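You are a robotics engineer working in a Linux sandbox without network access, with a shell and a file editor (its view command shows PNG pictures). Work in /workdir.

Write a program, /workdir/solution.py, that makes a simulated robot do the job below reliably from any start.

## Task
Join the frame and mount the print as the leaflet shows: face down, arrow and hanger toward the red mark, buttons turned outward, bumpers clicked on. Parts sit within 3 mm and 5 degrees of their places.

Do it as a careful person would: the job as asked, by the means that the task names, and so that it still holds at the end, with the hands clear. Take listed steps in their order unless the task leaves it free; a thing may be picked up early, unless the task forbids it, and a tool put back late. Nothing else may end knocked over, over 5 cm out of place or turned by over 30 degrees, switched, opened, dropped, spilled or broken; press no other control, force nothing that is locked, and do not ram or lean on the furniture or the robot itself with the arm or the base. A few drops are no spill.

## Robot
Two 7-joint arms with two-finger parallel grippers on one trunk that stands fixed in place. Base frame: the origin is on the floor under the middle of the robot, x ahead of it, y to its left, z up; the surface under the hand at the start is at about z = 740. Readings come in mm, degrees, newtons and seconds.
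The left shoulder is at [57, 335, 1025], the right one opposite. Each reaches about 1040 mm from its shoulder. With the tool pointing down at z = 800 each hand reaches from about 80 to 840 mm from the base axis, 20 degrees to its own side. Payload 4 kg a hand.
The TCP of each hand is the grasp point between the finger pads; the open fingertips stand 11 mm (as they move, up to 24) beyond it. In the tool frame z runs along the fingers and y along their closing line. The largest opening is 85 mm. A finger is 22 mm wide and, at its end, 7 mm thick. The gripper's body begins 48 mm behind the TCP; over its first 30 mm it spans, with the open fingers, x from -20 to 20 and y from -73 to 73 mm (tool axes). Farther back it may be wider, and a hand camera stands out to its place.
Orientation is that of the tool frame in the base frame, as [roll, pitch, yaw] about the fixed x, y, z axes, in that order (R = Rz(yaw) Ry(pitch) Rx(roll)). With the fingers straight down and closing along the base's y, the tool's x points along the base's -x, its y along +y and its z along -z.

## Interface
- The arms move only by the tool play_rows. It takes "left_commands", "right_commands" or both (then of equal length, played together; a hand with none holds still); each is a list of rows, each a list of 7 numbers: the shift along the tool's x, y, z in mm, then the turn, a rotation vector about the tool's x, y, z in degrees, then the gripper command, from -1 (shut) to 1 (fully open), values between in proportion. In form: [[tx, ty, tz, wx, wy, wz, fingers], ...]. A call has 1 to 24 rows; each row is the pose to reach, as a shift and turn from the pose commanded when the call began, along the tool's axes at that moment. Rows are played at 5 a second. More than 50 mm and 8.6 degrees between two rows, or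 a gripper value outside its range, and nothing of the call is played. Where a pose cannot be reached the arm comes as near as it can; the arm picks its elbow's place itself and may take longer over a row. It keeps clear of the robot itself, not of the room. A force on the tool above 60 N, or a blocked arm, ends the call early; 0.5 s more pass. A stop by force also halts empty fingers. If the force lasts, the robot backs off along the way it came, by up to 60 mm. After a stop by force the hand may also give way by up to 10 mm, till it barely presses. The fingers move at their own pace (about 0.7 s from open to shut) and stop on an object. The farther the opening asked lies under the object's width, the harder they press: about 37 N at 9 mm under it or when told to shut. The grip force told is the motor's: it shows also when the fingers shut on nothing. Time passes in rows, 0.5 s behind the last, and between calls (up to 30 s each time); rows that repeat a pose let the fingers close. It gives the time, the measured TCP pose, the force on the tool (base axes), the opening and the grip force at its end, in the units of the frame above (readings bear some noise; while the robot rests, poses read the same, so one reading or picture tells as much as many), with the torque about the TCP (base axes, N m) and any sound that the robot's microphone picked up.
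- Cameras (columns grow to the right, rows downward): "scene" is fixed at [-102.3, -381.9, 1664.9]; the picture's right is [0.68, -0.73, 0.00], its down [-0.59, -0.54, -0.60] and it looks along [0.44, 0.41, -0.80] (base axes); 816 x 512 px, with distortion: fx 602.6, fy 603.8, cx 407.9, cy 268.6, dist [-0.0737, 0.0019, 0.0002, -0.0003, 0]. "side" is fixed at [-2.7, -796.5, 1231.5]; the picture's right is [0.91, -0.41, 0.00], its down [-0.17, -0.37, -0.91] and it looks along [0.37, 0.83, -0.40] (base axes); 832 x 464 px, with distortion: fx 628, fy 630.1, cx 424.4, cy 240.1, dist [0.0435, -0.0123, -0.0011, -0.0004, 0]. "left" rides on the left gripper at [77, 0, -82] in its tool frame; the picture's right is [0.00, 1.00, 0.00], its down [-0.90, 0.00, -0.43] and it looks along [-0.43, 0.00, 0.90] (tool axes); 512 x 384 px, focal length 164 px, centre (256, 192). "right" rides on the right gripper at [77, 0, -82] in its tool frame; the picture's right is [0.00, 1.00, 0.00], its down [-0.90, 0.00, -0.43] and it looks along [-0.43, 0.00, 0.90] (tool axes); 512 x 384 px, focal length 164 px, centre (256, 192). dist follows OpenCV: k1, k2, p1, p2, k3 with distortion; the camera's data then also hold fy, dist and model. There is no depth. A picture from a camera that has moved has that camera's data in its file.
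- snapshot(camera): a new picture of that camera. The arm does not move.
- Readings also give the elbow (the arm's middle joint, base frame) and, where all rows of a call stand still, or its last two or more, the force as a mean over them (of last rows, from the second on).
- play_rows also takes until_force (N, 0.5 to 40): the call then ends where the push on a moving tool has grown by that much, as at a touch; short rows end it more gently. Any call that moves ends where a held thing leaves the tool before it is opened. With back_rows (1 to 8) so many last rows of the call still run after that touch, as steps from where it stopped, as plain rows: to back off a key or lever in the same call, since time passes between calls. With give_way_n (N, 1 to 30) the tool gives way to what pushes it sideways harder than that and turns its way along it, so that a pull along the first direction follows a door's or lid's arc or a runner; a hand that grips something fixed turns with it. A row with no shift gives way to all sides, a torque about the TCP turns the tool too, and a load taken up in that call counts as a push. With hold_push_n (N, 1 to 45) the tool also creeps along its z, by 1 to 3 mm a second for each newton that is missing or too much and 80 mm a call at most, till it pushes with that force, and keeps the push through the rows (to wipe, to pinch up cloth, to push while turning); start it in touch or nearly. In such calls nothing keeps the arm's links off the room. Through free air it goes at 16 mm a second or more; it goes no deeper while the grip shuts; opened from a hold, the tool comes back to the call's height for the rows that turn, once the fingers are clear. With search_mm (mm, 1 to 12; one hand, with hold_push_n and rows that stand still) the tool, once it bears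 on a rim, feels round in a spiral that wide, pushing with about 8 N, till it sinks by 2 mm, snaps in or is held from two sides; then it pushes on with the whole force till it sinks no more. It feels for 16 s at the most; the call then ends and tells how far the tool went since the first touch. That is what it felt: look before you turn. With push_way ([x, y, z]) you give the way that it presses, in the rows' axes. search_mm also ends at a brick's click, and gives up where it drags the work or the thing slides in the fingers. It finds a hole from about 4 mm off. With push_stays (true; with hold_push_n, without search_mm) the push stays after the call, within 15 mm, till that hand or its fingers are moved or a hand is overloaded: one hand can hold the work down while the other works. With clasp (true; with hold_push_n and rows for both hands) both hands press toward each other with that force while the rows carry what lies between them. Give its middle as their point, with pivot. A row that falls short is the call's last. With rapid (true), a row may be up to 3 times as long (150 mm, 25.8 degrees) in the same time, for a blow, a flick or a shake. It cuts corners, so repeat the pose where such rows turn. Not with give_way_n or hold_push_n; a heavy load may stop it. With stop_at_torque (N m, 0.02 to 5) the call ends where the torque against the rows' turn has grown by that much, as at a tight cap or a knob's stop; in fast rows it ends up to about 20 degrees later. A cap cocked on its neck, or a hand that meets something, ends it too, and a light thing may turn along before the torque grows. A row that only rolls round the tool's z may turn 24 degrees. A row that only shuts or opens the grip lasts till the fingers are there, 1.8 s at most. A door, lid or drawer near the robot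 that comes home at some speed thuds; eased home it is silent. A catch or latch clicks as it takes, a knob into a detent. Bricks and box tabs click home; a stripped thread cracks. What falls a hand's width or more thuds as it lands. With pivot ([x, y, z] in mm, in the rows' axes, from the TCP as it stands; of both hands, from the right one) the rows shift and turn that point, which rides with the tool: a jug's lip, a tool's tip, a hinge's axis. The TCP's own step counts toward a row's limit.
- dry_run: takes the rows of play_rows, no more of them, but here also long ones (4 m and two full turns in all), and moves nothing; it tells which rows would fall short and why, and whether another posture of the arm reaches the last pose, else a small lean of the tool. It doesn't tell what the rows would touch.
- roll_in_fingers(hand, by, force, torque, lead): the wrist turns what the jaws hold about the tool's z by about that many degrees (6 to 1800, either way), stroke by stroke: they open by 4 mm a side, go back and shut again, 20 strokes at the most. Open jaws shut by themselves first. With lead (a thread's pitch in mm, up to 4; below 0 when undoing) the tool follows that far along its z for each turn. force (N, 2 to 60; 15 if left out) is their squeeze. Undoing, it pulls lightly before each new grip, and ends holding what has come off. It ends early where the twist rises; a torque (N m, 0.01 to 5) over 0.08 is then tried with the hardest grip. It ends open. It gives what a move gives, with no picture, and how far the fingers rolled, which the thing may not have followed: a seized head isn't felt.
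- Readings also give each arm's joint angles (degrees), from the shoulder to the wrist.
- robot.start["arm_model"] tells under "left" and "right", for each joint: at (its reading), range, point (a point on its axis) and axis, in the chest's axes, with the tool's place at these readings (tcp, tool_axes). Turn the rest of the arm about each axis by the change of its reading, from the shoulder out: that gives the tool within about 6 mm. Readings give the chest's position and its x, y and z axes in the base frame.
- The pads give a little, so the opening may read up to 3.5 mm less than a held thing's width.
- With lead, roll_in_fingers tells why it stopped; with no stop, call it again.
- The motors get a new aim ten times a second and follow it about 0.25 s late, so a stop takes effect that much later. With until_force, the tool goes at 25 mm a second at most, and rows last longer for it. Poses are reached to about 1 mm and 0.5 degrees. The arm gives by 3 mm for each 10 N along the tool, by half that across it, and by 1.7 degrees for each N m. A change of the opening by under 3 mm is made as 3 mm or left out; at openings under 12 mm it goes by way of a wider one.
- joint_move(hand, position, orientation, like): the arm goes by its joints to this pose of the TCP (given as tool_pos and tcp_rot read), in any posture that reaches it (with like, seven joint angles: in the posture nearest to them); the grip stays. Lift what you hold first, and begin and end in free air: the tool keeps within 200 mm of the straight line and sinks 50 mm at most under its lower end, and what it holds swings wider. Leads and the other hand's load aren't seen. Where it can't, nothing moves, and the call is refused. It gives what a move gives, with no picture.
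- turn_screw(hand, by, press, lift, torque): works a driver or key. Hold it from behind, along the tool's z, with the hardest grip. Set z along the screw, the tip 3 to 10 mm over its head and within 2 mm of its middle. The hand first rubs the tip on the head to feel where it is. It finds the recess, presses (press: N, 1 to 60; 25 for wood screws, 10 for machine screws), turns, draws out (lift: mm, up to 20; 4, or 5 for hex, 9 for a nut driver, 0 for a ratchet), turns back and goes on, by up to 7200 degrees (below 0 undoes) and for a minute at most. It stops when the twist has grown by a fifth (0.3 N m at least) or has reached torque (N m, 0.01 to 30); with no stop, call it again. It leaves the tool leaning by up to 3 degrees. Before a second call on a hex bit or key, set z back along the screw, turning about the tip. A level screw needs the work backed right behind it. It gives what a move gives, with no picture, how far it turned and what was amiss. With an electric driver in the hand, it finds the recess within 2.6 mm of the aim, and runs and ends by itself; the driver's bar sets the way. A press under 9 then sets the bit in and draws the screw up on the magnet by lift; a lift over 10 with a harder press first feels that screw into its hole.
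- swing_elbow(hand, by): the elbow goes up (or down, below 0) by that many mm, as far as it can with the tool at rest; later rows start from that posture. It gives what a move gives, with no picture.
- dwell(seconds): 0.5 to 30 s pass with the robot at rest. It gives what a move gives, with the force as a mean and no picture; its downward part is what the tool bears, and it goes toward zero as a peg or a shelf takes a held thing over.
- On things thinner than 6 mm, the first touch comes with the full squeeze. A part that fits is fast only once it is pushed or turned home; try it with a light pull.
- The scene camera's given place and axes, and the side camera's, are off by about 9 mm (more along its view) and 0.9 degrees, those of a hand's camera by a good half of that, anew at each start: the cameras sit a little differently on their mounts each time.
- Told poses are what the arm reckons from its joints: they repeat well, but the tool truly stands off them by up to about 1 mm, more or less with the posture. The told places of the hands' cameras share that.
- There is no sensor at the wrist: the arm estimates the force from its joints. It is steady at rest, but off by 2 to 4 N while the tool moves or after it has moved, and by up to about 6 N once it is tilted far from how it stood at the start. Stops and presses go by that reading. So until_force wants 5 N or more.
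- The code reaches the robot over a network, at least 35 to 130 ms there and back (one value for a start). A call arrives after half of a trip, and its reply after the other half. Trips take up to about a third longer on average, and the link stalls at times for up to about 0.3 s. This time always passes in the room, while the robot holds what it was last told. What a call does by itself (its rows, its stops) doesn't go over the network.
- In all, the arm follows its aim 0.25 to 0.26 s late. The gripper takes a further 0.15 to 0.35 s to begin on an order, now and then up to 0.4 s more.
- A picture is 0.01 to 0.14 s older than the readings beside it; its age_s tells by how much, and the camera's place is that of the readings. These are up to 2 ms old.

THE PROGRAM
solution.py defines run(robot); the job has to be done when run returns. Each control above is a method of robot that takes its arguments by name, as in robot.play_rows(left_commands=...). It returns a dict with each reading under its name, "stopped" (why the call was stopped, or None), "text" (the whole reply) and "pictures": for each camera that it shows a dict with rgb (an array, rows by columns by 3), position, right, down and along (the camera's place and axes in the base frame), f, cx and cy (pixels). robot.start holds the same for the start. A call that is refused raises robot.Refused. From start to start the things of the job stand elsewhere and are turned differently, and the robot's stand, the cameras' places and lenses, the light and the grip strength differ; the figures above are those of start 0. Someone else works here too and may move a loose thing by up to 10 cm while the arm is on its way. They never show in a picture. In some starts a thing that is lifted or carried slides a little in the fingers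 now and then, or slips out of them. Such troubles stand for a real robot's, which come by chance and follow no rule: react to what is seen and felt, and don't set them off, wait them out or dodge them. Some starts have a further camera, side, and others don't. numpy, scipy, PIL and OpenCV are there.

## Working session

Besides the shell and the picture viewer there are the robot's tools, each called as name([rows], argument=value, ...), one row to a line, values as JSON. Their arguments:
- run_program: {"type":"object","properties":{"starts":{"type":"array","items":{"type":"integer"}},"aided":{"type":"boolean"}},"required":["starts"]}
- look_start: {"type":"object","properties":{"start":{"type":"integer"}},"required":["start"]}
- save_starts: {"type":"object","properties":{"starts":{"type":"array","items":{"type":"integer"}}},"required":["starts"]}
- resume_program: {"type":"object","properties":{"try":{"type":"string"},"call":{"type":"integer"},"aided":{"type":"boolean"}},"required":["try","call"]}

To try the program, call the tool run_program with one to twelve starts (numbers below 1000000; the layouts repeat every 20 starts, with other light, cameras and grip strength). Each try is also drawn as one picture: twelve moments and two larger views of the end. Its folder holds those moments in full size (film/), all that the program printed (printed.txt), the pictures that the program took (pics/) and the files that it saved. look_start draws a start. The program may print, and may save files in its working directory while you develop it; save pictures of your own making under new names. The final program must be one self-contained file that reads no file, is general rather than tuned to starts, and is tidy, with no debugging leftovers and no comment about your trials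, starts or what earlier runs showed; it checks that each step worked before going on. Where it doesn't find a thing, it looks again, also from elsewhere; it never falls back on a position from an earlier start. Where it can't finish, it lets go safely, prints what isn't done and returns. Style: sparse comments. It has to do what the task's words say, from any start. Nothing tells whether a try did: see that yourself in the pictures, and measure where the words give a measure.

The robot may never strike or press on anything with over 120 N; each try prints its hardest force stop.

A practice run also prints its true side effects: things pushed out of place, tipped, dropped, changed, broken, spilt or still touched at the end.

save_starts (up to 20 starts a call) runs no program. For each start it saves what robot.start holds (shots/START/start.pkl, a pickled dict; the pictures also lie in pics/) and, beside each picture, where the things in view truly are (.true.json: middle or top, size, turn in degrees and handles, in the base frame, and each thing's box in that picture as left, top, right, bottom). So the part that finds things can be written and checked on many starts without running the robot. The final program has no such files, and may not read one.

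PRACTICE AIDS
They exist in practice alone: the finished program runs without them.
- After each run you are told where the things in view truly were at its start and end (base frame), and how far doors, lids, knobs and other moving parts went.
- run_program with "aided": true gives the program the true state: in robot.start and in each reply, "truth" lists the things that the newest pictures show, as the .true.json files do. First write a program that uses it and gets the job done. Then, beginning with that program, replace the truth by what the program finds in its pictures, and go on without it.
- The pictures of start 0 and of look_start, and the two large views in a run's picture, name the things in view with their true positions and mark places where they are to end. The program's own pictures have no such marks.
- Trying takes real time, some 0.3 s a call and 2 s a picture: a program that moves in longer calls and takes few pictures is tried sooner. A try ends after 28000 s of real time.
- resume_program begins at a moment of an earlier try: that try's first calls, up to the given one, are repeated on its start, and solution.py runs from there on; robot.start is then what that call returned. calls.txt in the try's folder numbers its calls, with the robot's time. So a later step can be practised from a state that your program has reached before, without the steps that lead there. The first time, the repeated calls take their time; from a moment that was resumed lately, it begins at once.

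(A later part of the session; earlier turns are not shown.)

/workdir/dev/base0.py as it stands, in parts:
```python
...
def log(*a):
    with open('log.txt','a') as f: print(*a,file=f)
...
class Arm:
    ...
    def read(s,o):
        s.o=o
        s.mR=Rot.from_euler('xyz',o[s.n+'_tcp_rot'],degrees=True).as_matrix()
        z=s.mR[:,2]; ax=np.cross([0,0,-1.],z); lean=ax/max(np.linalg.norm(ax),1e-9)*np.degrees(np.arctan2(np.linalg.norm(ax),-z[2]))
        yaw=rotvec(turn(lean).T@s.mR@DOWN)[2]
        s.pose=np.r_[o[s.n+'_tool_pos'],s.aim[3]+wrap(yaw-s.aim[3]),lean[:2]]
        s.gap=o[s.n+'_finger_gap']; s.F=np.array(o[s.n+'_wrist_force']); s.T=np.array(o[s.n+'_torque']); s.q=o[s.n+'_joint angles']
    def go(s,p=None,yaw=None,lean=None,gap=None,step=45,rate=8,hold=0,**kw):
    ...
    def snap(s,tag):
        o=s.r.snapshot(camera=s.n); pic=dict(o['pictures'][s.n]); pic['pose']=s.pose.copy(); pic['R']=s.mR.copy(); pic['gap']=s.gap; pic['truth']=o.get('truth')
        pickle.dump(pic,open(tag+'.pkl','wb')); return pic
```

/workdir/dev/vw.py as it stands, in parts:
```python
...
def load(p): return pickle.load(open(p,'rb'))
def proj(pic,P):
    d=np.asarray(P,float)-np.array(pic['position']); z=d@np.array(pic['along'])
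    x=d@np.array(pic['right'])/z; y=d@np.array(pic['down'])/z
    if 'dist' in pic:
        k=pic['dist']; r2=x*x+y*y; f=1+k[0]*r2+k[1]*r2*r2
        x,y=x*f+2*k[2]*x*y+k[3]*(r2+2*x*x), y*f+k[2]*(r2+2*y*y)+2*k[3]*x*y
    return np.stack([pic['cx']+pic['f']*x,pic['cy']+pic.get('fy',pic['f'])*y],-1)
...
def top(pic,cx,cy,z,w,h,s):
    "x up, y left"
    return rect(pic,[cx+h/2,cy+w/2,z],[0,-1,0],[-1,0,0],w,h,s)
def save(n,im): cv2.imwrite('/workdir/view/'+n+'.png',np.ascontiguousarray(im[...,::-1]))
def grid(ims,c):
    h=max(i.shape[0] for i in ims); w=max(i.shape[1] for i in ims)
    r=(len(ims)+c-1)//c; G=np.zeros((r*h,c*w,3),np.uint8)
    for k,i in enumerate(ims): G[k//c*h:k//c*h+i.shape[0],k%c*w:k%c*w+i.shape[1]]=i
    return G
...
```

```bash
cd /workdir/dev; cut -c1-230 ../runs/006_start0/log.txt | sed 's/  */ /g'; python3 -c "
from vw import *
d='../runs/006_start0/'
save('a',grid([load(d+f'{k}.pkl')['rgb'] for k in ('g0','g1','g2','g3')],2))
"
```

```text
/workdir/runs/006_start0 True
l [ 400. 450. 1080. 10. 0. 0.] err [ 0. -0.6 0.8 -0. -0.24 -0.35] gap 85.2 F [ 0.3 -0.5 0.9] q [-69 14 -62 92 13 82 176] 
r [447. 50. 960. 0. 0. 0.] err [-0.2 -0.2 -0.7 -0.1 -0. -0.1] gap 85.2 F [1. 1.4 1.2] q [ 23 42 -42 72 27 76 116] 
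r [437. 50. 860. 0. 0. 0.] err [-0.5 -0.2 -0.2 0. 0. -0.1] gap 85.2 F [1. 1.3 1.3] q [ 24 47 -39 82 31 62 111] 
r [417. 50. 860. -90. 0. 0.] err [ 0.2 -0.6 -0.2 0.1 -0. 0.2] gap 85.2 F [2.3 1.5 0.2] q [ 37 41 -16 86 13 56 33] 
r [417. 20. 960. -90. 0. 0.] err [-0.1 -0.2 0.5 0.1 -0. 0.2] gap 85.2 F [ 4. 2. -0.9] q [ 33 31 -19 82 10 68 38] 
r [ 387. 50. 960. -180. 0. 0.] err [-0.1 0. 0.1 0. 0.1 -0.2] gap 85.2 F [ 1.7 -0.7 0.5] q [ 51 30 2 83 -1 67 -48] 
r [ 397. 50. 860. -180. 0. 0.] err [-0.3 -0.7 0. 0. -0.1 0. ] gap 85.2 F [ 2.1 0.1 -0.4] q [ 50 38 2 89 -2 53 -47] 
r [ 413.58 59.4 900. -250. 0. 0. ] err [-0.08 0.1 -0.3 0. 0.19 0.07] gap 85.2 F [ 2.6 -0.3 -1.4] q [ 60 37 21 83 -14 62 -106] 
r [417. 50. 900. -90. 0. 0.] err [ 0.3 -0.1 -0.1 -0.2 0. 0. ] gap 85.2 F [ 2.1 1.8 -0.3] q [ 36 38 -19 83 13 61 33] 
r [400. 20. 850. -90. 0. 0.] err [-0.2 -0.1 0.3 -0.2 0.1 -0.2] gap 85.2 F [1.3 1.2 1.4] q [ 34 38 -18 94 14 50 32] 
r [400. 20. 850. -90. 0. 0.] err [-0.1 -0.2 -0.7 0.3 -0.3 0.2] gap 85.2 F [0.9 2.2 0.9] q [ 34 38 -18 93 14 51 32] 
r [400. 20. 850. -90. 0. 0.] err [ 0.4 0.6 0.9 -0.3 0.1 -0.2] gap 85.2 F [1.4 1.4 0.6] q [ 34 38 -18 94 14 50 32] 
r [400. 20. 850. -90. 0. 0.] err [-0.2 -0.2 -0.3 0.2 -0.2 0.2] gap 85.2 F [ 1. -0.1 -0.6] q [ 34 38 -18 94 14 51 32] 
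r [400. 20. 850. -90. 0. 0.] err [-0.2 -0.1 -0.3 0.2 0.5 0.1] gap 85.2 F [ 1.1 -0.7 1. ] q [ 34 38 -19 94 14 50 32] 
r [402. 21. 850. -90. 0. 0.] err [ 0.3 -0.8 -0.3 0.2 0.5 0.1] gap 85.2 F [ 0.5 -0.4 0.9] q [ 34 38 -19 94 14 50 33] 
r [402. 21. 850. -90. 0. 0.] err [ 0. 0.5 -0.1 -0.4 -0.3 0.1] gap 85.2 F [ 2.1 0.8 -0.1] q [ 34 38 -18 93 14 51 32] 
r [402. 21. 850. -90. 0. 0.] err [-0.1 0.7 -0.2 0.2 0.1 -0.2] gap 85.2 F [ 1.5 0.7 -0.7] q [ 34 38 -18 94 15 51 32] 
r [402. 21. 850. -90. 0. 0.] err [-0.1 -1.1 -0.1 0.1 0.1 -0.2] gap 85.2 F [ 2. 0.8 -0.1] q [ 34 38 -18 94 15 50 32] 
r [402. 21. 850. -90. 0. 0.] err [-0.3 0.5 0.4 -0.3 -0.3 0.1] gap 85.2 F [2.8 0.3 0. ] q [ 34 38 -18 93 14 51 32] 
r [402. 21. 830. -90. 0. 0.] err [ 0. 0.9 0.8 -0.3 -0.3 0.1] gap 85.2 F [1.9 0.8 1. ] q [ 35 40 -18 94 15 49 31] 
r [402. 21. 830. -90. 0. 0.] err [-0.6 -0.9 0.1 0. 0.2 0.1] gap 85.2 F [2.9 1.2 1.6] q [ 34 40 -18 95 15 48 32] 
r [402. 21. 830. -90. 0. 0.] err [ 0.6 -0.3 -0.7 0. 0.2 0.1] gap 85.2 F [0.9 1.3 0.7] q [ 34 40 -18 94 15 48 32] 
r [402. 21. 830. -90. 0. 0.] err [-0.4 0.7 0.3 0.1 -0.1 -0.3] gap 85.2 F [1.1 2.1 1.1] q [ 35 40 -18 94 16 48 31] 
r [402. 21. 830. -90. 0. 0.] err [ 0.9 -0.2 0.1 -0. -0.1 0.3] gap 85.2 F [ 2.3 -0.1 -0.7] q [ 34 40 -18 94 15 48 32] 
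r [450. -30. 830. -90. 0. 0.] err [-0.2 0.1 0.3 0.2 -0. 0.3] gap 85.2 F [ 0.1 0.6 -0.4] q [ 26 40 -18 94 16 49 40] 
r [450. -30. 830. -90. 0. 0.] err [ 0.1 -0.3 -0.5 0.1 -0.1 0.2] gap 85.2 F [1.9 0.8 0. ] q [ 26 40 -18 94 16 49 40] 
r [450. -30. 830. -90. 0. 0.] err [ 0.1 -0.4 0.4 -0.4 0.2 -0.2] gap 85.2 F [ 1.1 0.2 -1.1] q [ 26 40 -18 94 16 48 39] 
r [450. -30. 830. -90. 0. 0.] err [ 0.2 0.7 -0.1 0.1 -0.5 -0.1] gap 85.2 F [1.5 0.4 2.3] q [ 27 40 -18 94 16 49 39] 
r [450. -30. 830. -90. 0. 0.] err [-0.2 -0.3 -0.5 0.1 0.2 -0.2] gap 85.2 F [0.9 2. 2.6] q [ 26 40 -18 94 16 48 40] 
r [417. 50. 800. -90. 0. 0.] err [-0.3 0.1 0. 0.1 0.2 -0.2] gap 0.0 F [3. 1. 1.6] q [ 37 46 -17 89 16 47 30] 
r [417. 50. 770. -90. 0. 0.] err [-0.2 0.1 15.7 0.1 0.2 -0.2] gap 0.0 F [2.1 0.6 1.6] q [ 37 47 -16 90 17 46 30] stopped in row 10 (right hand): the force on the tool changed by as much as was asked; the commanded pos
[416.7 50.1 785.7 -89.9 0.2 -0.2] [2. 0.6 2.4]
r [416.8 50.1 785.7 -89.9 0.2 -0.2] err [-0.1 0. 0. 0. 0. 0. ] gap 0.0 F [2.1 0.7 1.1] q [ 37 47 -16 90 17 46 30] 
r [416.8 50.1 786.7 -89.9 0.2 -0.2] err [ 0. 0. -0.1 0. -0. 0.1] gap 0.0 F [1.3 0.8 1.4] q [ 37 47 -16 90 17 46 30] 
r [416.8 50.1 787.7 -89.9 0.2 -0.2] err [0.3 0.1 0.2 0. 0. 0. ] gap 0.0 F [0.8 0.9 1. ] q [ 37 47 -16 90 17 46 30] 
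r [416.8 50.1 788.7 -89.9 0.2 -0.2] err [0.1 0. 0.2 0. 0. 0. ] gap 0.0 F [0.9 0.3 0.4] q [ 37 47 -16 90 17 46 30] 
r [417. 50. 800. -89.9 0.2 -0.2] err [-0.3 0. -0.5 0. 0. 0. ] gap 30.0 F [ 0.7 -0.7 -0.3] q [ 37 46 -17 89 16 47 30] 
r [417. 50. 770. -89.9 0.2 -0.2] err [ 0.4 -0.1 15.3 0. -0. 0.1] gap 30.0 F [ 1.4 -0.3 0.2] q [ 37 47 -16 90 17 46 30] stopped in row 10 (right hand): the force on the tool changed by as much as was asked; the com
[417.3 49.9 785.4 -89.9 0.2 -0.2] [ 1.4 -0.3 0.1]
r [417.4 49.9 785.3 -89.9 0.2 -0.1] err [-0.1 0.1 0.1 -0. 0. -0.1] gap 30.0 F [ 1.4 -0.3 0.2] q [ 37 47 -16 90 17 46 30] 
r [417.4 49.9 786.3 -89.9 0.2 -0.1] err [0. 0. 0. 0. 0. 0.] gap 30.0 F [ 0.7 -0.9 -0.2] q [ 37 47 -16 90 17 46 30] 
r [417.4 49.9 787.3 -89.9 0.2 -0.1] err [ 0.1 0. 0.1 -0. 0. -0.1] gap 30.0 F [ 1.2 -0.3 0.2] q [ 37 47 -16 90 17 46 30] 
r [417.4 49.9 788.3 -89.9 0.2 -0.1] err [ 0.1 0.1 0.3 -0. 0. -0.1] gap 30.0 F [ 0.4 -0.1 -0.2] q [ 37 47 -16 90 17 46 30] 
r [ 400. -50. 1000. -90. 0.2 -0.1] err [-0.4 -0.1 0.3 0.1 0.1 -0.1] gap 30.0 F [2.3 0.3 0.2] q [ 23 22 -23 90 9 70 43] 
l [ 400. 300. 1050. 90. 0. 0.] err [-0.1 -0.1 -0.2 0.3 0.3 -0.2] gap 85.2 F [0. 0. 0.5] q [-39 9 -51 99 8 75 76] 
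l [ 400. 130. 1060. 90. -64. 0.] err [ 0.3 -0.2 1.1 0.05 -0. -0.27] gap 85.2 F [1.7 2. 1.5] q [-57 33 -63 117 -45 55 118] 
r [ 400. -50. 1000. -90. 0.2 -0.1] err [-0.1 0. -0.4 0.1 0.1 -0.1] gap 0.0 F [1. 0.6 0.5] q [ 23 22 -23 90 9 70 42] 
r [ 400. -50. 1000. -90. 0.2 -0.1] err [-0.1 0.1 -0.4 0.1 0.1 -0.1] gap 30.0 F [1. 0.6 0.5] q [ 23 22 -23 90 9 70 42] 
r [ 400. -50. 1000. -90. 0.2 -0.1] err [-0.1 0.1 -0.4 0.1 0.1 -0.1] gap 85.2 F [0.9 0.6 0.5] q [ 23 22 -23 90 9 70 42] 
r [ 400. -50. 1000. 0. 0.2 -0.1] err [ 0.2 -0.1 0.2 -0.1 0.2 0.1] gap 0.0 F [ 2.6 -0.2 -0.7] q [ 10 26 -44 89 18 72 124] 
```

View /workdir/view/a.png

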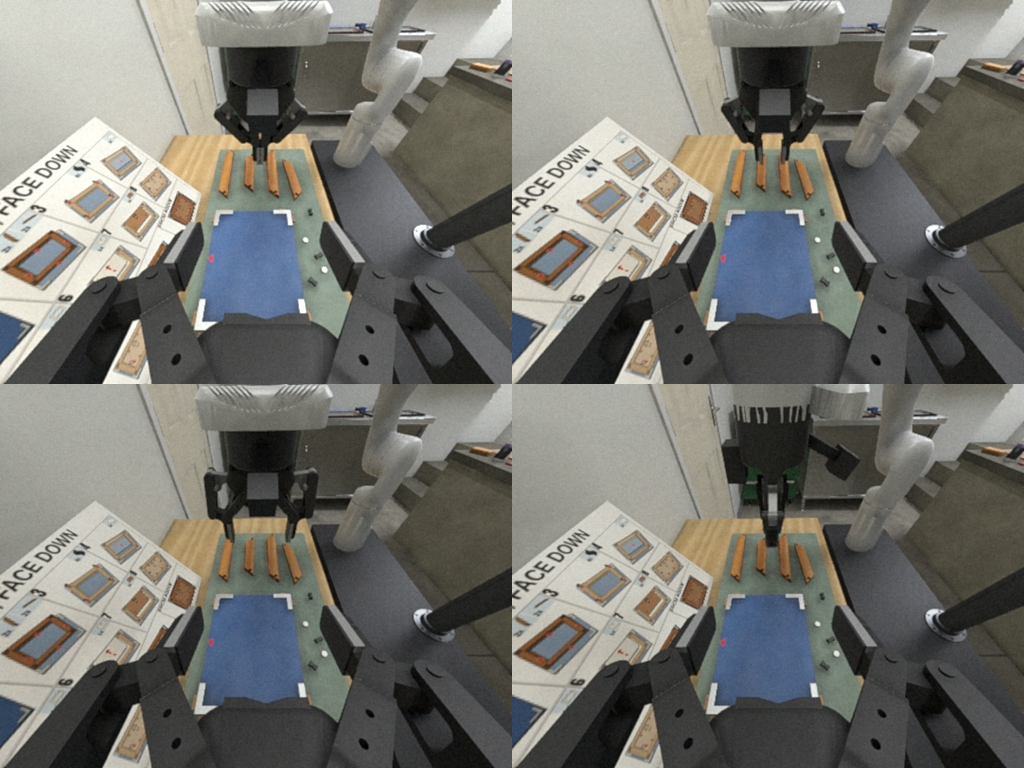

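```bash
cd /workdir/dev; grep -m1 "commanded pos" ../runs/006_start0/log.txt | cut -c200-; python3 -c "
from vw import *
d='../runs/006_start0/'
save('a',grid([top(load(d+f'c{k}.pkl'),417,50,770,320,270,1.6) for k in (0,1,2,3,4,5)],3))
import pickle
print([ (pickle.load(open(f'../shots/{s}/start.pkl','rb'))['pictures']['right']['f']) for s in range(20)])
"
```

```text
as was asked; the commanded pose now lies on the row's line, as far along as the tool got
[163.6, 163.6, 163.6, 163.6, 163.6, 163.6, 163.6, 163.6, 163.6, 163.6, 163.6, 163.6, 163.6, 163.6, 163.6, 163.6, 163.6, 163.6, 163.6, 163.6]
```

View /workdir/view/a.png

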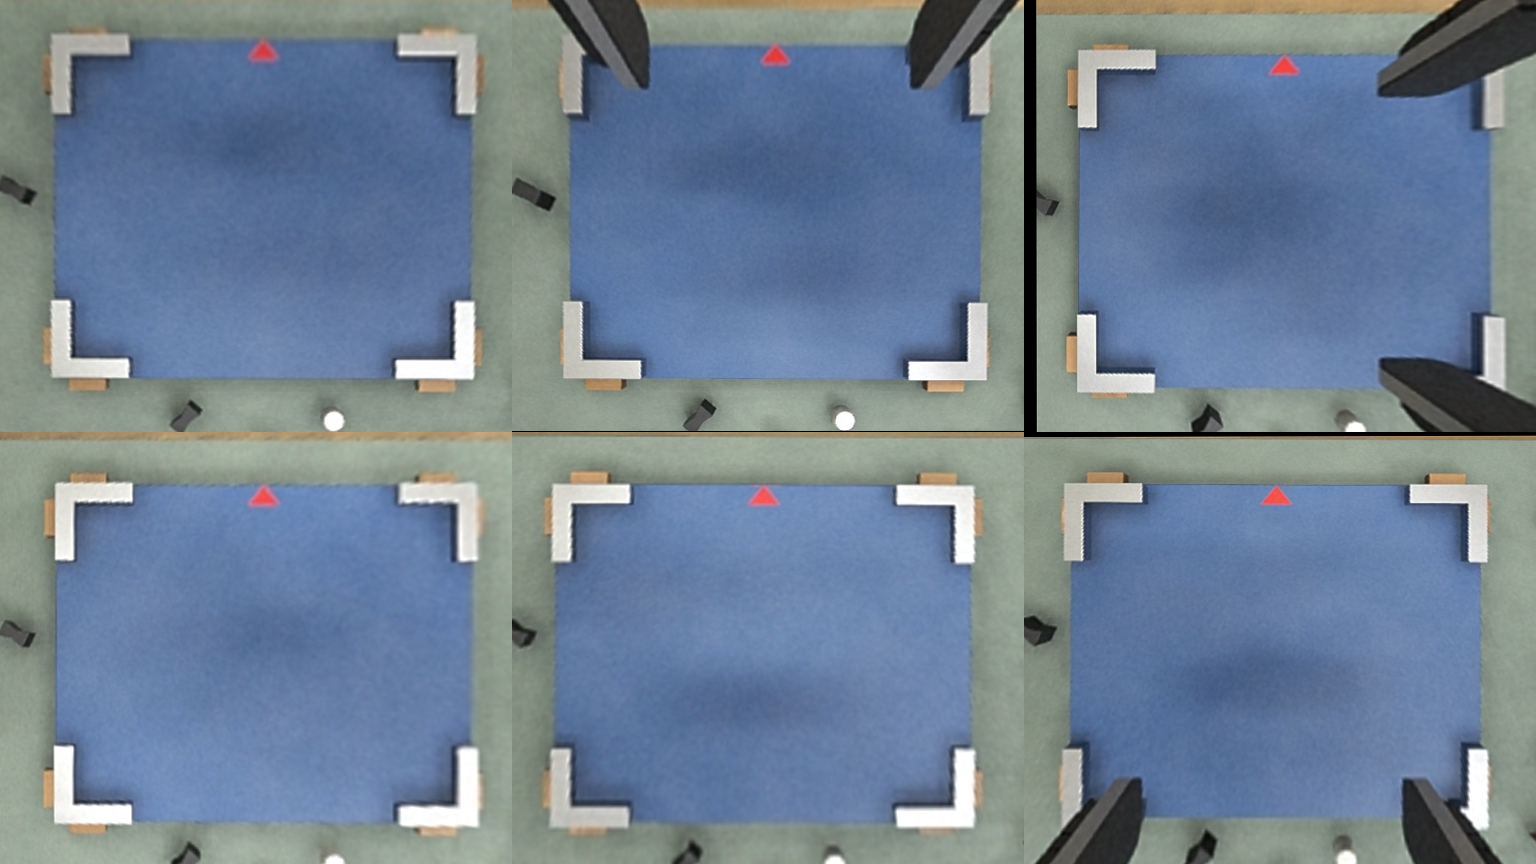

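```bash
cd /workdir/dev; cat > vis0.py <<'E'
import numpy as np, cv2
from scipy.optimize import least_squares
from scipy.spatial.transform import Rotation as Rot
from scipy import ndimage as ndi
def turn(v): return Rot.from_rotvec(v,degrees=True).as_matrix()
def Rz(a):
    c,s=np.cos(np.radians(a)),np.sin(np.radians(a)); return np.array([[c,-s,0],[s,c,0],[0,0,1.]])
def tip(gap): return 24.0-57.15*(1-np.sqrt(1-((gap/2-4.8)/57.15)**2))
def box(x,y,z): return np.array([[a,b,c] for a in x for b in y for c in z],float)
class View:
    def __init__(s,pic,pose,R,gap,mount):
        s.rgb=pic['rgb'].astype(np.float32); s.f=pic['f']; s.c=np.array([pic['cx'],pic['cy']])-.5
        s.p0=np.array(pic['position'],float); s.A0=np.c_[pic['right'],pic['down'],pic['along']]
        s.tcp=np.array(pose[:3]); s.R=R; s.gap=gap; s.set(mount); s.mask()
    def set(s,m):
        s.p=s.p0+s.A0@m[:3]; s.A=s.A0@turn(m[3:6])
    def pix(s,P):
        d=(np.asarray(P,float)-s.p)@s.A
        return s.c+s.f*d[...,:2]/np.maximum(d[...,2:],1e-3)
    def at(s,uv,z):
        uv=np.asarray(uv,float); d=np.concatenate([(uv-s.c)/s.f,np.ones(uv.shape[:-1]+(1,))],-1)@s.A.T
        return s.p+d*((z-s.p[2])/d[...,2:])
    def mask(s,m=4):
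        t,g=tip(s.gap),s.gap/2
        s.free=np.ones(s.rgb.shape[:2],np.uint8)
        for k in (1,-1):
            for B in (np.r_[box((-11-m,11+m),(k*(g-m),k*(g+8+m)),(t+m,)),box((-11-m,11+m),(k*(g-m),k*(g+16+m)),(t-40,))],
                      np.r_[box((-20,20),(k*(g-m),k*(g+28)),(t-34,)),box((-24,24),(0,k*80),(-85,))]):
                cv2.fillConvexPoly(s.free,cv2.convexHull(np.round(s.pix(s.tcp+B@s.R.T)).astype(np.int32)),0)
        s.free[306:]=0
    def sample(s,img,uv,border=0):
        uv=uv.astype(np.float32)
        return cv2.remap(img,uv[...,0],uv[...,1],cv2.INTER_LINEAR,borderValue=border)
    def edges(s,segs,img,reach,least,trim=1.5,pitch=2.):
        """outline runs counter-clockwise seen from above; img falls outward"""
        uv=s.pix(segs); out=[]; k=np.arange(-reach-2,reach+2.01,.5)
        for i,(a,b) in enumerate(uv):
            L=np.linalg.norm(b-a)
            if not 2*trim<L<2000: continue
            e=(b-a)/L; n=np.array([-e[1],e[0]])
            t=np.linspace(trim,L-trim,max(1,int((L-2*trim)/pitch)+1))
            c=a+t[:,None]*e; G=c[:,None]+k[:,None]*n
            prof=sum(s.sample(img,G+w*e) for w in (-.7,0,.7))/3
            ok=s.sample(s.free.astype(np.float32),G).min(1)>.99
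            g=-ndi.gaussian_filter1d(prof,1.2,axis=1,order=1)*2
            j=4+np.argmax(g[:,4:-4],1); r=np.arange(len(t)); g0,g1,g2=g[r,j-1],g[r,j],g[r,j+1]
            ok&=(g1>least)&(g1>=g0)&(g1>=g2)
            d=k[j]+.25*(g0-g2)/np.minimum(g0-2*g1+g2,-1e-6)
            out.append(np.c_[np.full(len(t),i),c+d[:,None]*n][ok])
        return np.concatenate(out) if out else np.zeros((0,3))
    def misfit(s,segs,found):
        uv=s.pix(segs)[found[:,0].astype(int)]; e=uv[:,1]-uv[:,0]; q=found[:,1:]-uv[:,0]
        return (e[:,0]*q[:,1]-e[:,1]*q[:,0])/np.linalg.norm(e,axis=1)
def outline(P): 
    P=np.asarray(P,float); return np.stack([P,np.roll(P,-1,0)],1)
def placed(S,x,y,yaw,z=0): return S@Rz(yaw).T+[x,y,z]
def brackets(a=108,b=133,w=12,l=48):
    S=[]
    for i,j in ((1,1),(-1,1),(-1,-1),(1,-1)):
        P=np.array([[a,b,0],[a-l,b,0],[a-l,b-w,0],[a-w,b-w,0],[a-w,b-l,0],[a,b-l,0]])*[i,j,1]
        S.append(outline(P if i*j>0 else P[::-1]))
    return np.concatenate(S)
def loadv(p,mount=np.zeros(6)):
    import pickle; d=pickle.load(open(p,'rb')); return View(d,d['pose'],d['R'],d['gap'],mount)
E
cat > t1.py <<'E'
from vis0 import *; import vw
np.set_printoptions(precision=2,suppress=True,linewidth=200)
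V=[loadv(f'../runs/006_start0/c{k}.pkl') for k in range(7)]
def solve(x,free,V,sched):
  for reach in sched:
    def model(x): return placed(brackets(*x[10:14]),*x[6:10])
    for v in V: v.set(x[:6])
    F=[v.edges(model(x),v.rgb.min(2),reach,4) for v in V]
    def res(y):
        z=x.copy(); z[free]=y; r=[]
        for v,f in zip(V,F): v.set(z[:6]); v.f=163.6+z[14]; r.append(v.misfit(model(z),f))
        return np.concatenate(r)
    s=least_squares(res,x[free],loss='cauchy',f_scale=reach/6); x[free]=s.x
  r=res(s.x); print(x,len(r),np.median(abs(r)),r.std())
  return x,F
x=np.r_[np.zeros(6),417,50,0,770,108,133,12,48,0]
x,F=solve(x,list(range(9)),V,(8,5,3,2))
x,F=solve(x.copy(),list(range(9))+[10,11,12,13],V,(2,2))
x2,F=solve(x.copy(),list(range(9))+[10,11,12,13,14],V,(2,2))
for v in V: v.set(x[:6]); v.f=163.6
for v in V:
    y=x.copy()
    f=v.edges(placed(brackets(*x[10:14]),*x[6:10]),v.rgb.min(2),2,4)
    s=least_squares(lambda y:v.misfit(placed(brackets(*x[10:14]),*y),f),x[6:10],loss='cauchy',f_scale=.3); print(s.x,np.median(abs(s.fun)))
print(V[0].R.T@(V[0].p-V[0].tcp), V[0].R.T@(V[0].p0-V[0].tcp))
ims=[]
for v,f in list(zip(V,F))[:4]:
    im=v.rgb.astype(np.uint8).copy(); im[v.free==0]=im[v.free==0]//2+[100,0,0]
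    for _,a,b in f: im[int(round(b)),int(round(a))]=[255,0,255]
    ims.append(im)
vw.save('a',vw.grid(ims,2))
E
python3 t1.py
```

```text
[  0.25  -3.34  -2.95   0.3    0.93  -0.94 417.54  49.4    1.14 770.   108.   133.    12.    48.     0.  ] 1695 0.29717485546384614 0.45876684836221526
[  2.25  -3.36  -0.05   0.35   0.45  -0.49 417.56  49.35   0.47 770.   106.23 131.33  11.87  48.26   0.  ] 1732 0.1273916532688471 0.21488673445508308
[  2.31  -3.38  -0.05   0.34   0.43  -0.48 417.56  49.34   0.45 770.   106.31 131.42  11.87  48.3   -0.16] 1732 0.12853350967851868 0.21469685400140787
[417.73  49.71   0.44 770.39] 0.10096070861706226
[417.5   49.33   0.42 770.02] 0.11735735954769158
[417.69  49.28   0.52 770.13] 0.08786282032961652
[417.48  49.37   0.47 769.7 ] 0.0713650632059329
[417.5   49.59   0.48 769.8 ] 0.0915203580807855
[417.5   49.34   0.48 769.92] 0.09075184803537711
[417.76  49.14   0.48 769.93] 0.0826766553172586
[ 80.31   2.21 -80.44] [ 77.26  -0.04 -81.83]
```

View /workdir/view/a.png

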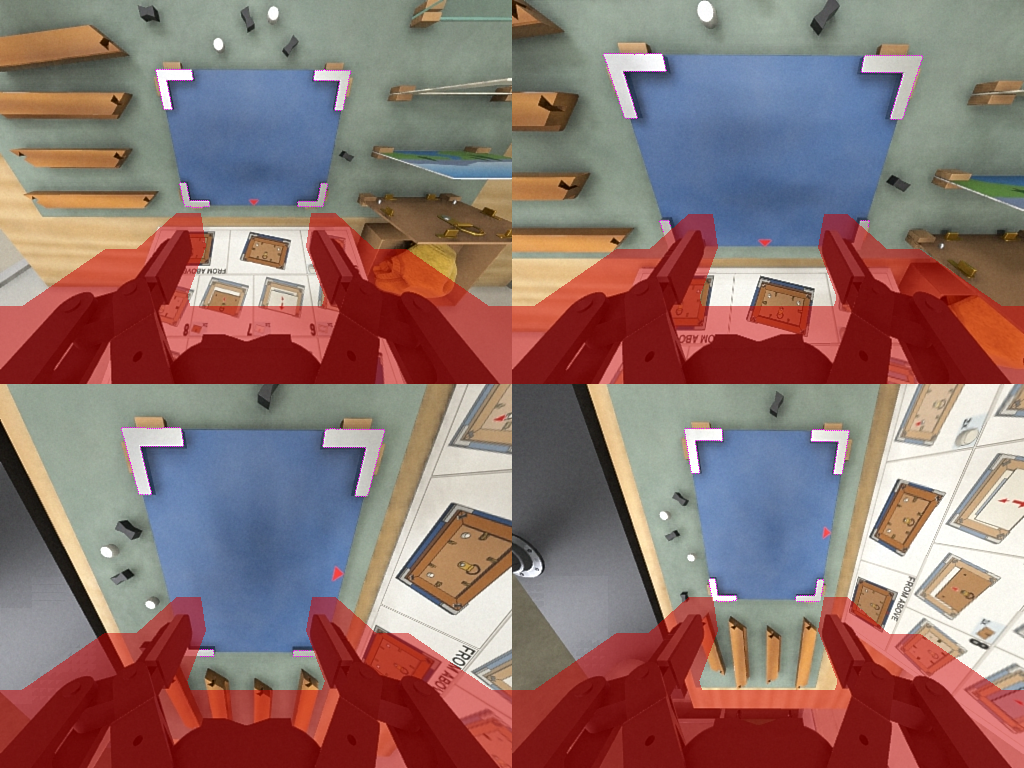

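```bash
cd /workdir; cat dev/base0.py > solution.py; cat >> solution.py <<'E'
def run(robot):
    L=Arm(robot,'left'); R=Arm(robot,'right')
    L.go([450,400,1080],40,(0,0))
    J=np.array([467,50,0.])
    k=0
    for yaw,p in ((0,(30,-130,930)),(0,(30,120,930)),(0,(20,0,860)),(-90,(0,-20,860)),(-90,(-110,-20,920)),(-180,(-20,0,860))):
        R.go(J+p,yaw,(0,0),hold=1); R.snap(f'c{k}'); k+=1
    k=0
    for yaw,p in ((-90,(394,-260,850)),(-90,(394,-360,820)),(0,(430,-272,850)),(0,(480,-200,820)),(0,(520,-250,820)),(0,(350,-70,800)),(0,(380,90,800)),(-90,(330,60,800))):
        R.go(p,yaw); R.snap(f'm{k}'); k+=1
    for tgt in ([400,20,850],[450,80,830],[520,-30,830],[420,0,800]):
        g=np.r_[tgt,-90,0,0]; R.go(tgt,-90,(0,0))
        for i in range(4):
            R.go(R.aim[:3]-(R.pose-g)[:3]); log('   pos',R.pose-g)
        for i in range(2):
            a=R.aim-(R.pose-g); R.go(a[:3],a[3]); log('   yaw',R.pose-g)
E
```

```text
(no output)
```

run_program(starts=[1])

```text
start 1: the program ran to its end; ended at 61 s after 57 calls; force stops 0; side effects: none; picture: runs/007_start1/film.png
truly, at the start (base frame, mm): long moulding middle [597.0, -293.0, 761.0], turned -65.0 degrees; long moulding middle [394.0, -272.0, 761.0], turned 92.0 degrees; short moulding middle [485.0, -250.0, 761.0], turned -90.0 degrees; short moulding middle [314.0, -296.0, 761.0], turned -107.0 degrees; butterfly key middle [314.0, 74.0, 758.0], turned 99.0 degrees; butterfly key middle [337.0, 119.0, 758.0], turned 178.0 degrees; butterfly key middle [354.0, -105.0, 758.0], turned 15.0 degrees; butterfly key middle [302.0, -46.0, 758.0], turned 15.0 degrees; acrylic sheet middle [302.0, 345.0, 817.0], turned -90.0 degrees; large window mount middle [388.0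, 345.0, 817.0], turned -90.0 degrees; river print middle [473.0, 345.0, 817.0], turned 90.0 degrees; buttoned back middle [557.0, 345.0, 817.0], turned -90.0 degrees; wall bumper middle [333.0, 18.0, 757.0], turned 72.0 degrees; wall bumper middle [431.0, -107.0, 757.0], turned 49.0 degrees; upper right frame button middle [554.0, 303.0, 871.0], turned to -0.0 degrees (shut 90.0, open 0.0); right frame button middle [555.0, 266.0, 815.0], turned to 0.0 degrees (shut 90.0, open 0.0)
truly, at the end (base frame, mm): long moulding middle [597.0, -293.0, 761.0], turned -65.0 degrees; long moulding middle [394.0, -272.0, 761.0], turned 92.0 degrees; short moulding middle [485.0, -250.0, 761.0], turned -90.0 degrees; short moulding middle [314.0, -296.0, 761.0], turned -107.0 degrees; butterfly key middle [314.0, 74.0, 758.0], turned 99.0 degrees; butterfly key middle [337.0, 119.0, 758.0], turned 178.0 degrees; butterfly key middle [354.0, -105.0, 758.0], turned 15.0 degrees; butterfly key middle [302.0, -46.0, 758.0], turned 15.0 degrees; acrylic sheet middle [302.0, 345.0, 817.0], turned -90.0 degrees; large window mount middle [388.0, 345.0, 817.0], turned -90.0 degrees; river print middle [473.0, 345.0, 817.0], turned 90.0 degrees; buttoned back middle [557.0, 345.0, 817.0], turned -90.0 degrees; wall bumper middle [333.0, 18.0, 757.0], turned 72.0 degrees; wall bumper middle [431.0, -107.0, 757.0], turned 49.0 degrees; joining board middle [437.0, 50.0, 755.0], turned -90.0 degrees; joining jig middle [467.0, 50.0, 761.0], turned -90.0 degrees
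truly, parts that move: upper right frame button turns from 90 (shut) to 0 (open) degrees: -0 at the start, -0 to -0 on the way, -0 at the end; right frame button turns from 90 (shut) to 0 (open) degrees: 0 at the start, 0 to 0 on the way, 0 at the end; upper left frame button turns from 90 (shut) to 0 (open) degrees: -0 at the start, -0 to -0 on the way, -0 at the end
```

```bash
cd /workdir/dev; grep "^  " ../runs/007_start1/log.txt | sed 's/  */ /g'; sed -i 's/006_start0/007_start1/; s/range(7)/range(6)/; s/417,50,0,770,108,133,12,48,0/467,50,0,770,106.3,131.3,12,48,0/' t1.py; python3 t1.py
```

```text
 pos [-0.3 -0.4 -0.5 -0. -0. -0.1]
 pos [ 0.5 -0.1 -0.6 -0. -0. -0.1]
 pos [ 0.4 0. 1. 0.1 0. -0.1]
 pos [-0.4 0.6 -0.2 -0. -0. -0.1]
 yaw [ 0.2 -1. -0.1 -0. -0. -0.1]
 yaw [-0.5 0.9 0. -0. -0. -0.1]
 pos [ 0.1 0.6 0.4 0.1 0. -0.1]
 pos [-0.1 -0.3 0.1 -0. -0. -0.1]
 pos [-0.1 0. -0.2 -0. -0. -0.1]
 pos [-0.1 0. -0.1 -0. -0. -0.1]
 yaw [-0.1 0. -0.1 -0. -0. -0.1]
 yaw [-0.1 0. -0.1 -0. -0. -0.1]
 pos [-0.1 -0.9 -0.1 -0. -0. -0.1]
 pos [ 0.3 0.3 0.1 0.1 0. -0.1]
 pos [ 0.3 0.2 0. -0. -0. -0.1]
 pos [ 0.3 0.2 0.1 -0. -0. -0.1]
 yaw [-0.5 -0.3 0.2 0. -0. -0.2]
 yaw [-0.6 -0.3 -0.1 -0. -0. -0.1]
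 pos [ 0.3 -0.5 -0.1 -0. -0. -0.1]
 pos [-0.5 1. -0.5 0.1 0. -0.1]
 pos [ 0.4 -0.8 -0.1 -0. -0. -0.1]
 pos [ 0. 0.3 -0.3 -0. -0. -0.1]
 yaw [-0.1 0.5 0.1 -0. -0. -0.1]
 yaw [ 0.3 -0.8 0.1 -0. -0. -0.1]
[  3.23   5.61  -9.66  -0.26   0.14   0.3  467.01  49.6    0.14 770.   106.3  131.3   12.    48.     0.  ] 1535 0.2805567692221827 0.32255931881151345
[  3.3    5.79  -9.66  -0.23   0.12   0.31 467.02  49.48   0.12 770.   106.38 131.52  12.38  48.68   0.  ] 1565 0.18052761221383878 0.309490228266899
[  3.32   5.79  -9.36  -0.22   0.12   0.31 467.01  49.46   0.11 770.   106.36 131.51  12.36  48.67  -0.28] 1566 0.186433455485978 0.30604869807103746
[467.01  49.57   0.06 769.99] 0.14822359165278606
[467.07  49.49   0.13 769.91] 0.16174643717549697
[467.05  49.19   0.11 770.22] 0.1558699371856321
[467.22  49.56   0.15 770.11] 0.1225217728406906
[466.88  49.43   0.1  769.95] 0.14791573612272546
[466.87  49.37   0.19 769.82] 0.13045999331313296
[ 75.53   2.6  -92.71] [ 76.6  -0.7 -81.5]
```

```bash
cd /workdir; cat dev/base0.py > solution.py; cat >> solution.py <<'E'
def run(robot):
    R=Arm(robot,'right')
    R.go([430,0,850],-90,(0,0))
    for k in range(3):
        R.read(robot.dwell(seconds=.5)); log('   dwell',R.pose-R.aim)
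    for d in (.1,.25,.5,1,2,5):
        E=[]
        for k in range(10):
            R.go(R.aim[:3]+[d*(1 if k<5 else -1),0,0]); E.append(R.pose-R.aim)
        E=np.array(E); log('   step',d); log('   ',E[:,0]); log('   ',E[:,1]); log('   ',E[:,2]); log('    rot',E[:,3:].std(0))
    E=[]
    for k in range(8):
        R.go(R.aim[:3]+[0,0,-8 if k<4 else 8],step=2); E.append(R.pose-R.aim); R.read(robot.dwell(seconds=.5)); E.append(R.pose-R.aim)
    E=np.array(E); log('   z8'); log('   ',E[:,0]); log('   ',E[:,1]); log('   ',E[:,2])
    E=[]
    for k in range(8):
        R.go(R.aim[:3]+[0,0,-8 if k<4 else 8],step=2,until_force=8); E.append(R.pose-R.aim)
    E=np.array(E); log('   z8 uf'); log('   ',E[:,0]); log('   ',E[:,1]); log('   ',E[:,2])
    E=[]
    for k in range(10):
        R.go(yaw=R.aim[3]+(.15 if k<5 else .5)); E.append(R.pose-R.aim)
    E=np.array(E); log('   yaw'); log('   ',E[:,3]); log('   ',E[:,4]); log('   ',E[:,0]); log('   ',E[:,1])
E
```

```text
(no output)
```

run_program(starts=[1])

```text
start 1: the program ran to its end; ended at 98 s after 98 calls; force stops 0; side effects: none; picture: runs/008_start1/film.png
truly, at the start (base frame, mm): long moulding middle [597.0, -293.0, 761.0], turned -65.0 degrees; long moulding middle [394.0, -272.0, 761.0], turned 92.0 degrees; short moulding middle [485.0, -250.0, 761.0], turned -90.0 degrees; short moulding middle [314.0, -296.0, 761.0], turned -107.0 degrees; butterfly key middle [314.0, 74.0, 758.0], turned 99.0 degrees; butterfly key middle [337.0, 119.0, 758.0], turned 178.0 degrees; butterfly key middle [354.0, -105.0, 758.0], turned 15.0 degrees; butterfly key middle [302.0, -46.0, 758.0], turned 15.0 degrees; acrylic sheet middle [302.0, 345.0, 817.0], turned -90.0 degrees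; large window mount middle [388.0, 345.0, 817.0], turned -90.0 degrees; river print middle [473.0, 345.0, 817.0], turned 90.0 degrees; buttoned back middle [557.0, 345.0, 817.0], turned -90.0 degrees; wall bumper middle [333.0, 18.0, 757.0], turned 72.0 degrees; wall bumper middle [431.0, -107.0, 757.0], turned 49.0 degrees; upper right frame button middle [554.0, 303.0, 871.0], turned to -0.0 degrees (shut 90.0, open 0.0); right frame button middle [555.0, 266.0, 815.0], turned to 0.0 degrees (shut 90.0, open 0.0)
truly, at the end (base frame, mm): long moulding middle [597.0, -293.0, 761.0], turned -65.0 degrees; long moulding middle [394.0, -272.0, 761.0], turned 92.0 degrees; short moulding middle [485.0, -250.0, 761.0], turned -90.0 degrees; short moulding middle [314.0, -296.0, 761.0], turned -107.0 degrees; butterfly key middle [314.0, 74.0, 758.0], turned 99.0 degrees; butterfly key middle [337.0, 119.0, 758.0], turned 178.0 degrees; butterfly key middle [354.0, -105.0, 758.0], turned 15.0 degrees; butterfly key middle [302.0, -46.0, 758.0], turned 15.0 degrees; acrylic sheet middle [302.0, 345.0, 817.0], turned -90.0 degrees; large window mount middle [388.0, 345.0, 817.0], turned -90.0 degrees; river print middle [473.0, 345.0, 817.0], turned 90.0 degrees; buttoned back middle [557.0, 345.0, 817.0], turned -90.0 degrees; wall bumper middle [333.0, 18.0, 757.0], turned 72.0 degrees; wall bumper middle [431.0, -107.0, 757.0], turned 49.0 degrees; joining jig middle [467.0, 50.0, 761.0], turned -90.0 degrees; joining board middle [437.0, 50.0, 755.0], turned -90.0 degrees
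truly, parts that move: upper right frame button turns from 90 (shut) to 0 (open) degrees: -0 at the start, -0 to -0 on the way, -0 at the end; right frame button turns from 90 (shut) to 0 (open) degrees: 0 at the start, 0 to 0 on the way, 0 at the end
```

```bash
cd /workdir/dev; grep "^  " ../runs/008_start1/log.txt | sed 's/  */ /g'
```

```text
 dwell [ 0.3 -0.7 0. 0.1 -0.2 0.1]
 dwell [ 0.3 -0.7 -0.1 0.1 -0.2 0.1]
 dwell [ 0.3 -0.7 -0.1 0.1 -0.2 0.1]
 step 0.1
 [ 0.2 0.1 -0. -0.1 -0.2 -0.1 -0. 0.1 0.2 0.3]
 [-0.6 -0.7 -0.6 -0.7 -0.6 -0.7 -0.6 -0.7 -0.6 -0.7]
 [-0.1 -0.1 -0.1 -0.1 -0.1 -0.1 -0.1 -0.1 -0.1 -0.1]
 rot [0. 0. 0.]
 step 0.25
 [ 0.05 -0.2 -0.45 0.2 -0.15 0.1 0.35 -0.4 -0.05 0.2 ]
 [-0.7 -0.7 -0.6 -1. -0.9 -0.9 -0.9 -0.3 -0.4 -0.4]
 [-0.1 -0.1 -0.1 -0.2 -0.2 -0.2 -0.2 -0.1 0.1 0. ]
 rot [0.03 0. 0. ]
 step 0.5
 [-0.3 0.1 -0.1 0.3 -0.4 0.2 0.7 0.4 0.6 0. ]
 [-0.4 -1. -0.1 -0.5 -0.4 -0.4 -0.3 0.1 -0.8 -0.4]
 [ 0. -0.2 -0.2 -0.2 -0.3 -0.3 -0.3 -0.4 -0.2 -0.3]
 rot [0.04 0. 0. ]
 step 1
 [0.2 0.2 0.2 0.5 0.5 0.4 0.4 0.2 0.1 0. ]
 [-0.9 -0.3 -0.9 -0.5 -0.9 -0.2 0.1 -0.3 0. -0.4]
 [-0.1 -0.5 -0.3 -0.5 -0.4 -0.7 -0.4 -0.4 -0.5 -0.2]
 rot [0.03 0. 0. ]
 step 2
 [ 0.3 0.5 0.7 0.7 0.6 0.2 -0.2 -0.4 0. 0. ]
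 [-0.7 -0.4 -0.4 -0.2 -0.2 -0.3 -0.3 -0.4 -0.8 -0.1]
 [-0.1 -0.4 -0.4 -0.2 -0.3 -0.5 -0.2 -0.1 -0.2 -0.1]
 rot [0.05 0. 0. ]
 step 5
 [-0.2 0.5 0.1 0.3 -0.2 0.5 0.1 0.3 -0.2 0.6]
 [-0.6 -0.6 -0.6 -0.7 -0.5 -0.1 0.2 0. -0.5 -0.6]
 [ 0. -0.6 -0.3 0. -0.7 -0.4 -0.6 -0.5 -0.9 -0.1]
 rot [0.05 0. 0.04]
 z8
 [ 0.6 0.7 -0.5 -0.3 0. 0.1 0.1 0.2 0.1 0. 0.4 0.3 -0.3 -0.1 0.1 0.1]
 [-0.5 -0.3 -0.3 -0.2 -0.4 -0.4 -0.1 0. -0.2 -0.2 -0.3 -0.4 -0.6 -0.5 -0.2 -0.2]
 [-0.2 0.1 -0.5 -0.2 -0.4 -0.2 0.1 0.3 -0.1 -0.5 0. -0.3 -0.4 -0.4 -0.2 -0.2]
 z8 uf
 [0. 0.3 0.1 0.3 0.2 0.1 0.1 0. ]
 [-0.6 -0.2 -0.7 -0.1 -0.3 -0.5 -0.6 -0.1]
 [-0.7 -0.1 -0.3 -0.1 -0.2 -0.3 -0.3 -0.7]
 yaw
 [-0.05 -0.2 0.15 -0. -0.15 -0.15 -0.15 -0.15 -0.15 -0.15]
 [-0.2 -0.2 -0.2 -0.2 -0.2 -0.2 -0.2 -0.2 -0.2 -0.21]
 [0. 0. 0.1 0. 0. 0.1 0. 0.1 0. 0. ]
 [ 0. 0. -0.1 0. 0. -0.1 -0.1 -0.1 -0.2 -0.2]
```

```bash
cd /workdir/dev; cat >> vis0.py <<'E'
def plan(v,cx,cy,z,w,h,s,yaw=0):
    j,i=np.meshgrid((np.arange(int(w*s))+.5)/s,(np.arange(int(h*s))+.5)/s)
    P=placed(np.stack([h/2-i,w/2-j,0*i],-1),cx,cy,yaw,z); uv=v.pix(P).astype(np.float32)
    return np.clip(cv2.remap(v.rgb,uv[...,0],uv[...,1],cv2.INTER_CUBIC),0,255).astype(np.uint8)
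def ticks(im,s,d=5):
    im=im.copy(); h,w=im.shape[:2]
    for a in np.arange(-200,201,d):
        for b in np.arange(-200,201,d):
            x,y=int(w/2+a*s),int(h/2+b*s)
            if 0<x<w and 0<y<h: im[y-1:y+1,x-1:x+1]=(0,255,255) if a==0 or b==0 else (255,255,255)
    return im
E
cat > t2.py <<'E'
from vis0 import *; import vw
np.set_printoptions(precision=2,suppress=True,linewidth=200)
m=np.array([3.3,5.79,-9.66,-0.23,0.12,0.31])
V=[loadv(f'../runs/007_start1/m{k}.pkl',m) for k in range(8)]
def mould(h,w,a=21,neck=3,far=5.5,d=9):
    # outer edge along x at y=0, body toward +y
    e=np.array([-1,1,0])/2**.5; n=np.array([-1,-1,0])/2**.5; t=np.array([h,0,0.])
    end=[t,t+e*(a-neck),t+e*(a-far)+n*d,t+e*(a+far)+n*d,t+e*(a+neck),t+e*w*2**.5]
    return outline(end+[p*[-1,1,1] for p in end[::-1]])
ims=[]
for v,c in ((V[3],(400,-175)),(V[1],(390,-370)),(V[4],(480,-178))):
    ims.append(ticks(plan(v,*c,771,64,56,8),8))
ims.append(ticks(plan(V[5],302,-46,765,32,28,16,15),16))
ims.append(ticks(plan(V[6],314,74,765,32,28,16,9),16))
ims.append(ticks(plan(V[7],333,18,763,32,28,16),16))
vw.save('a',vw.grid(ims,3))
E
python3 t2.py
```

```text
(no output)
```

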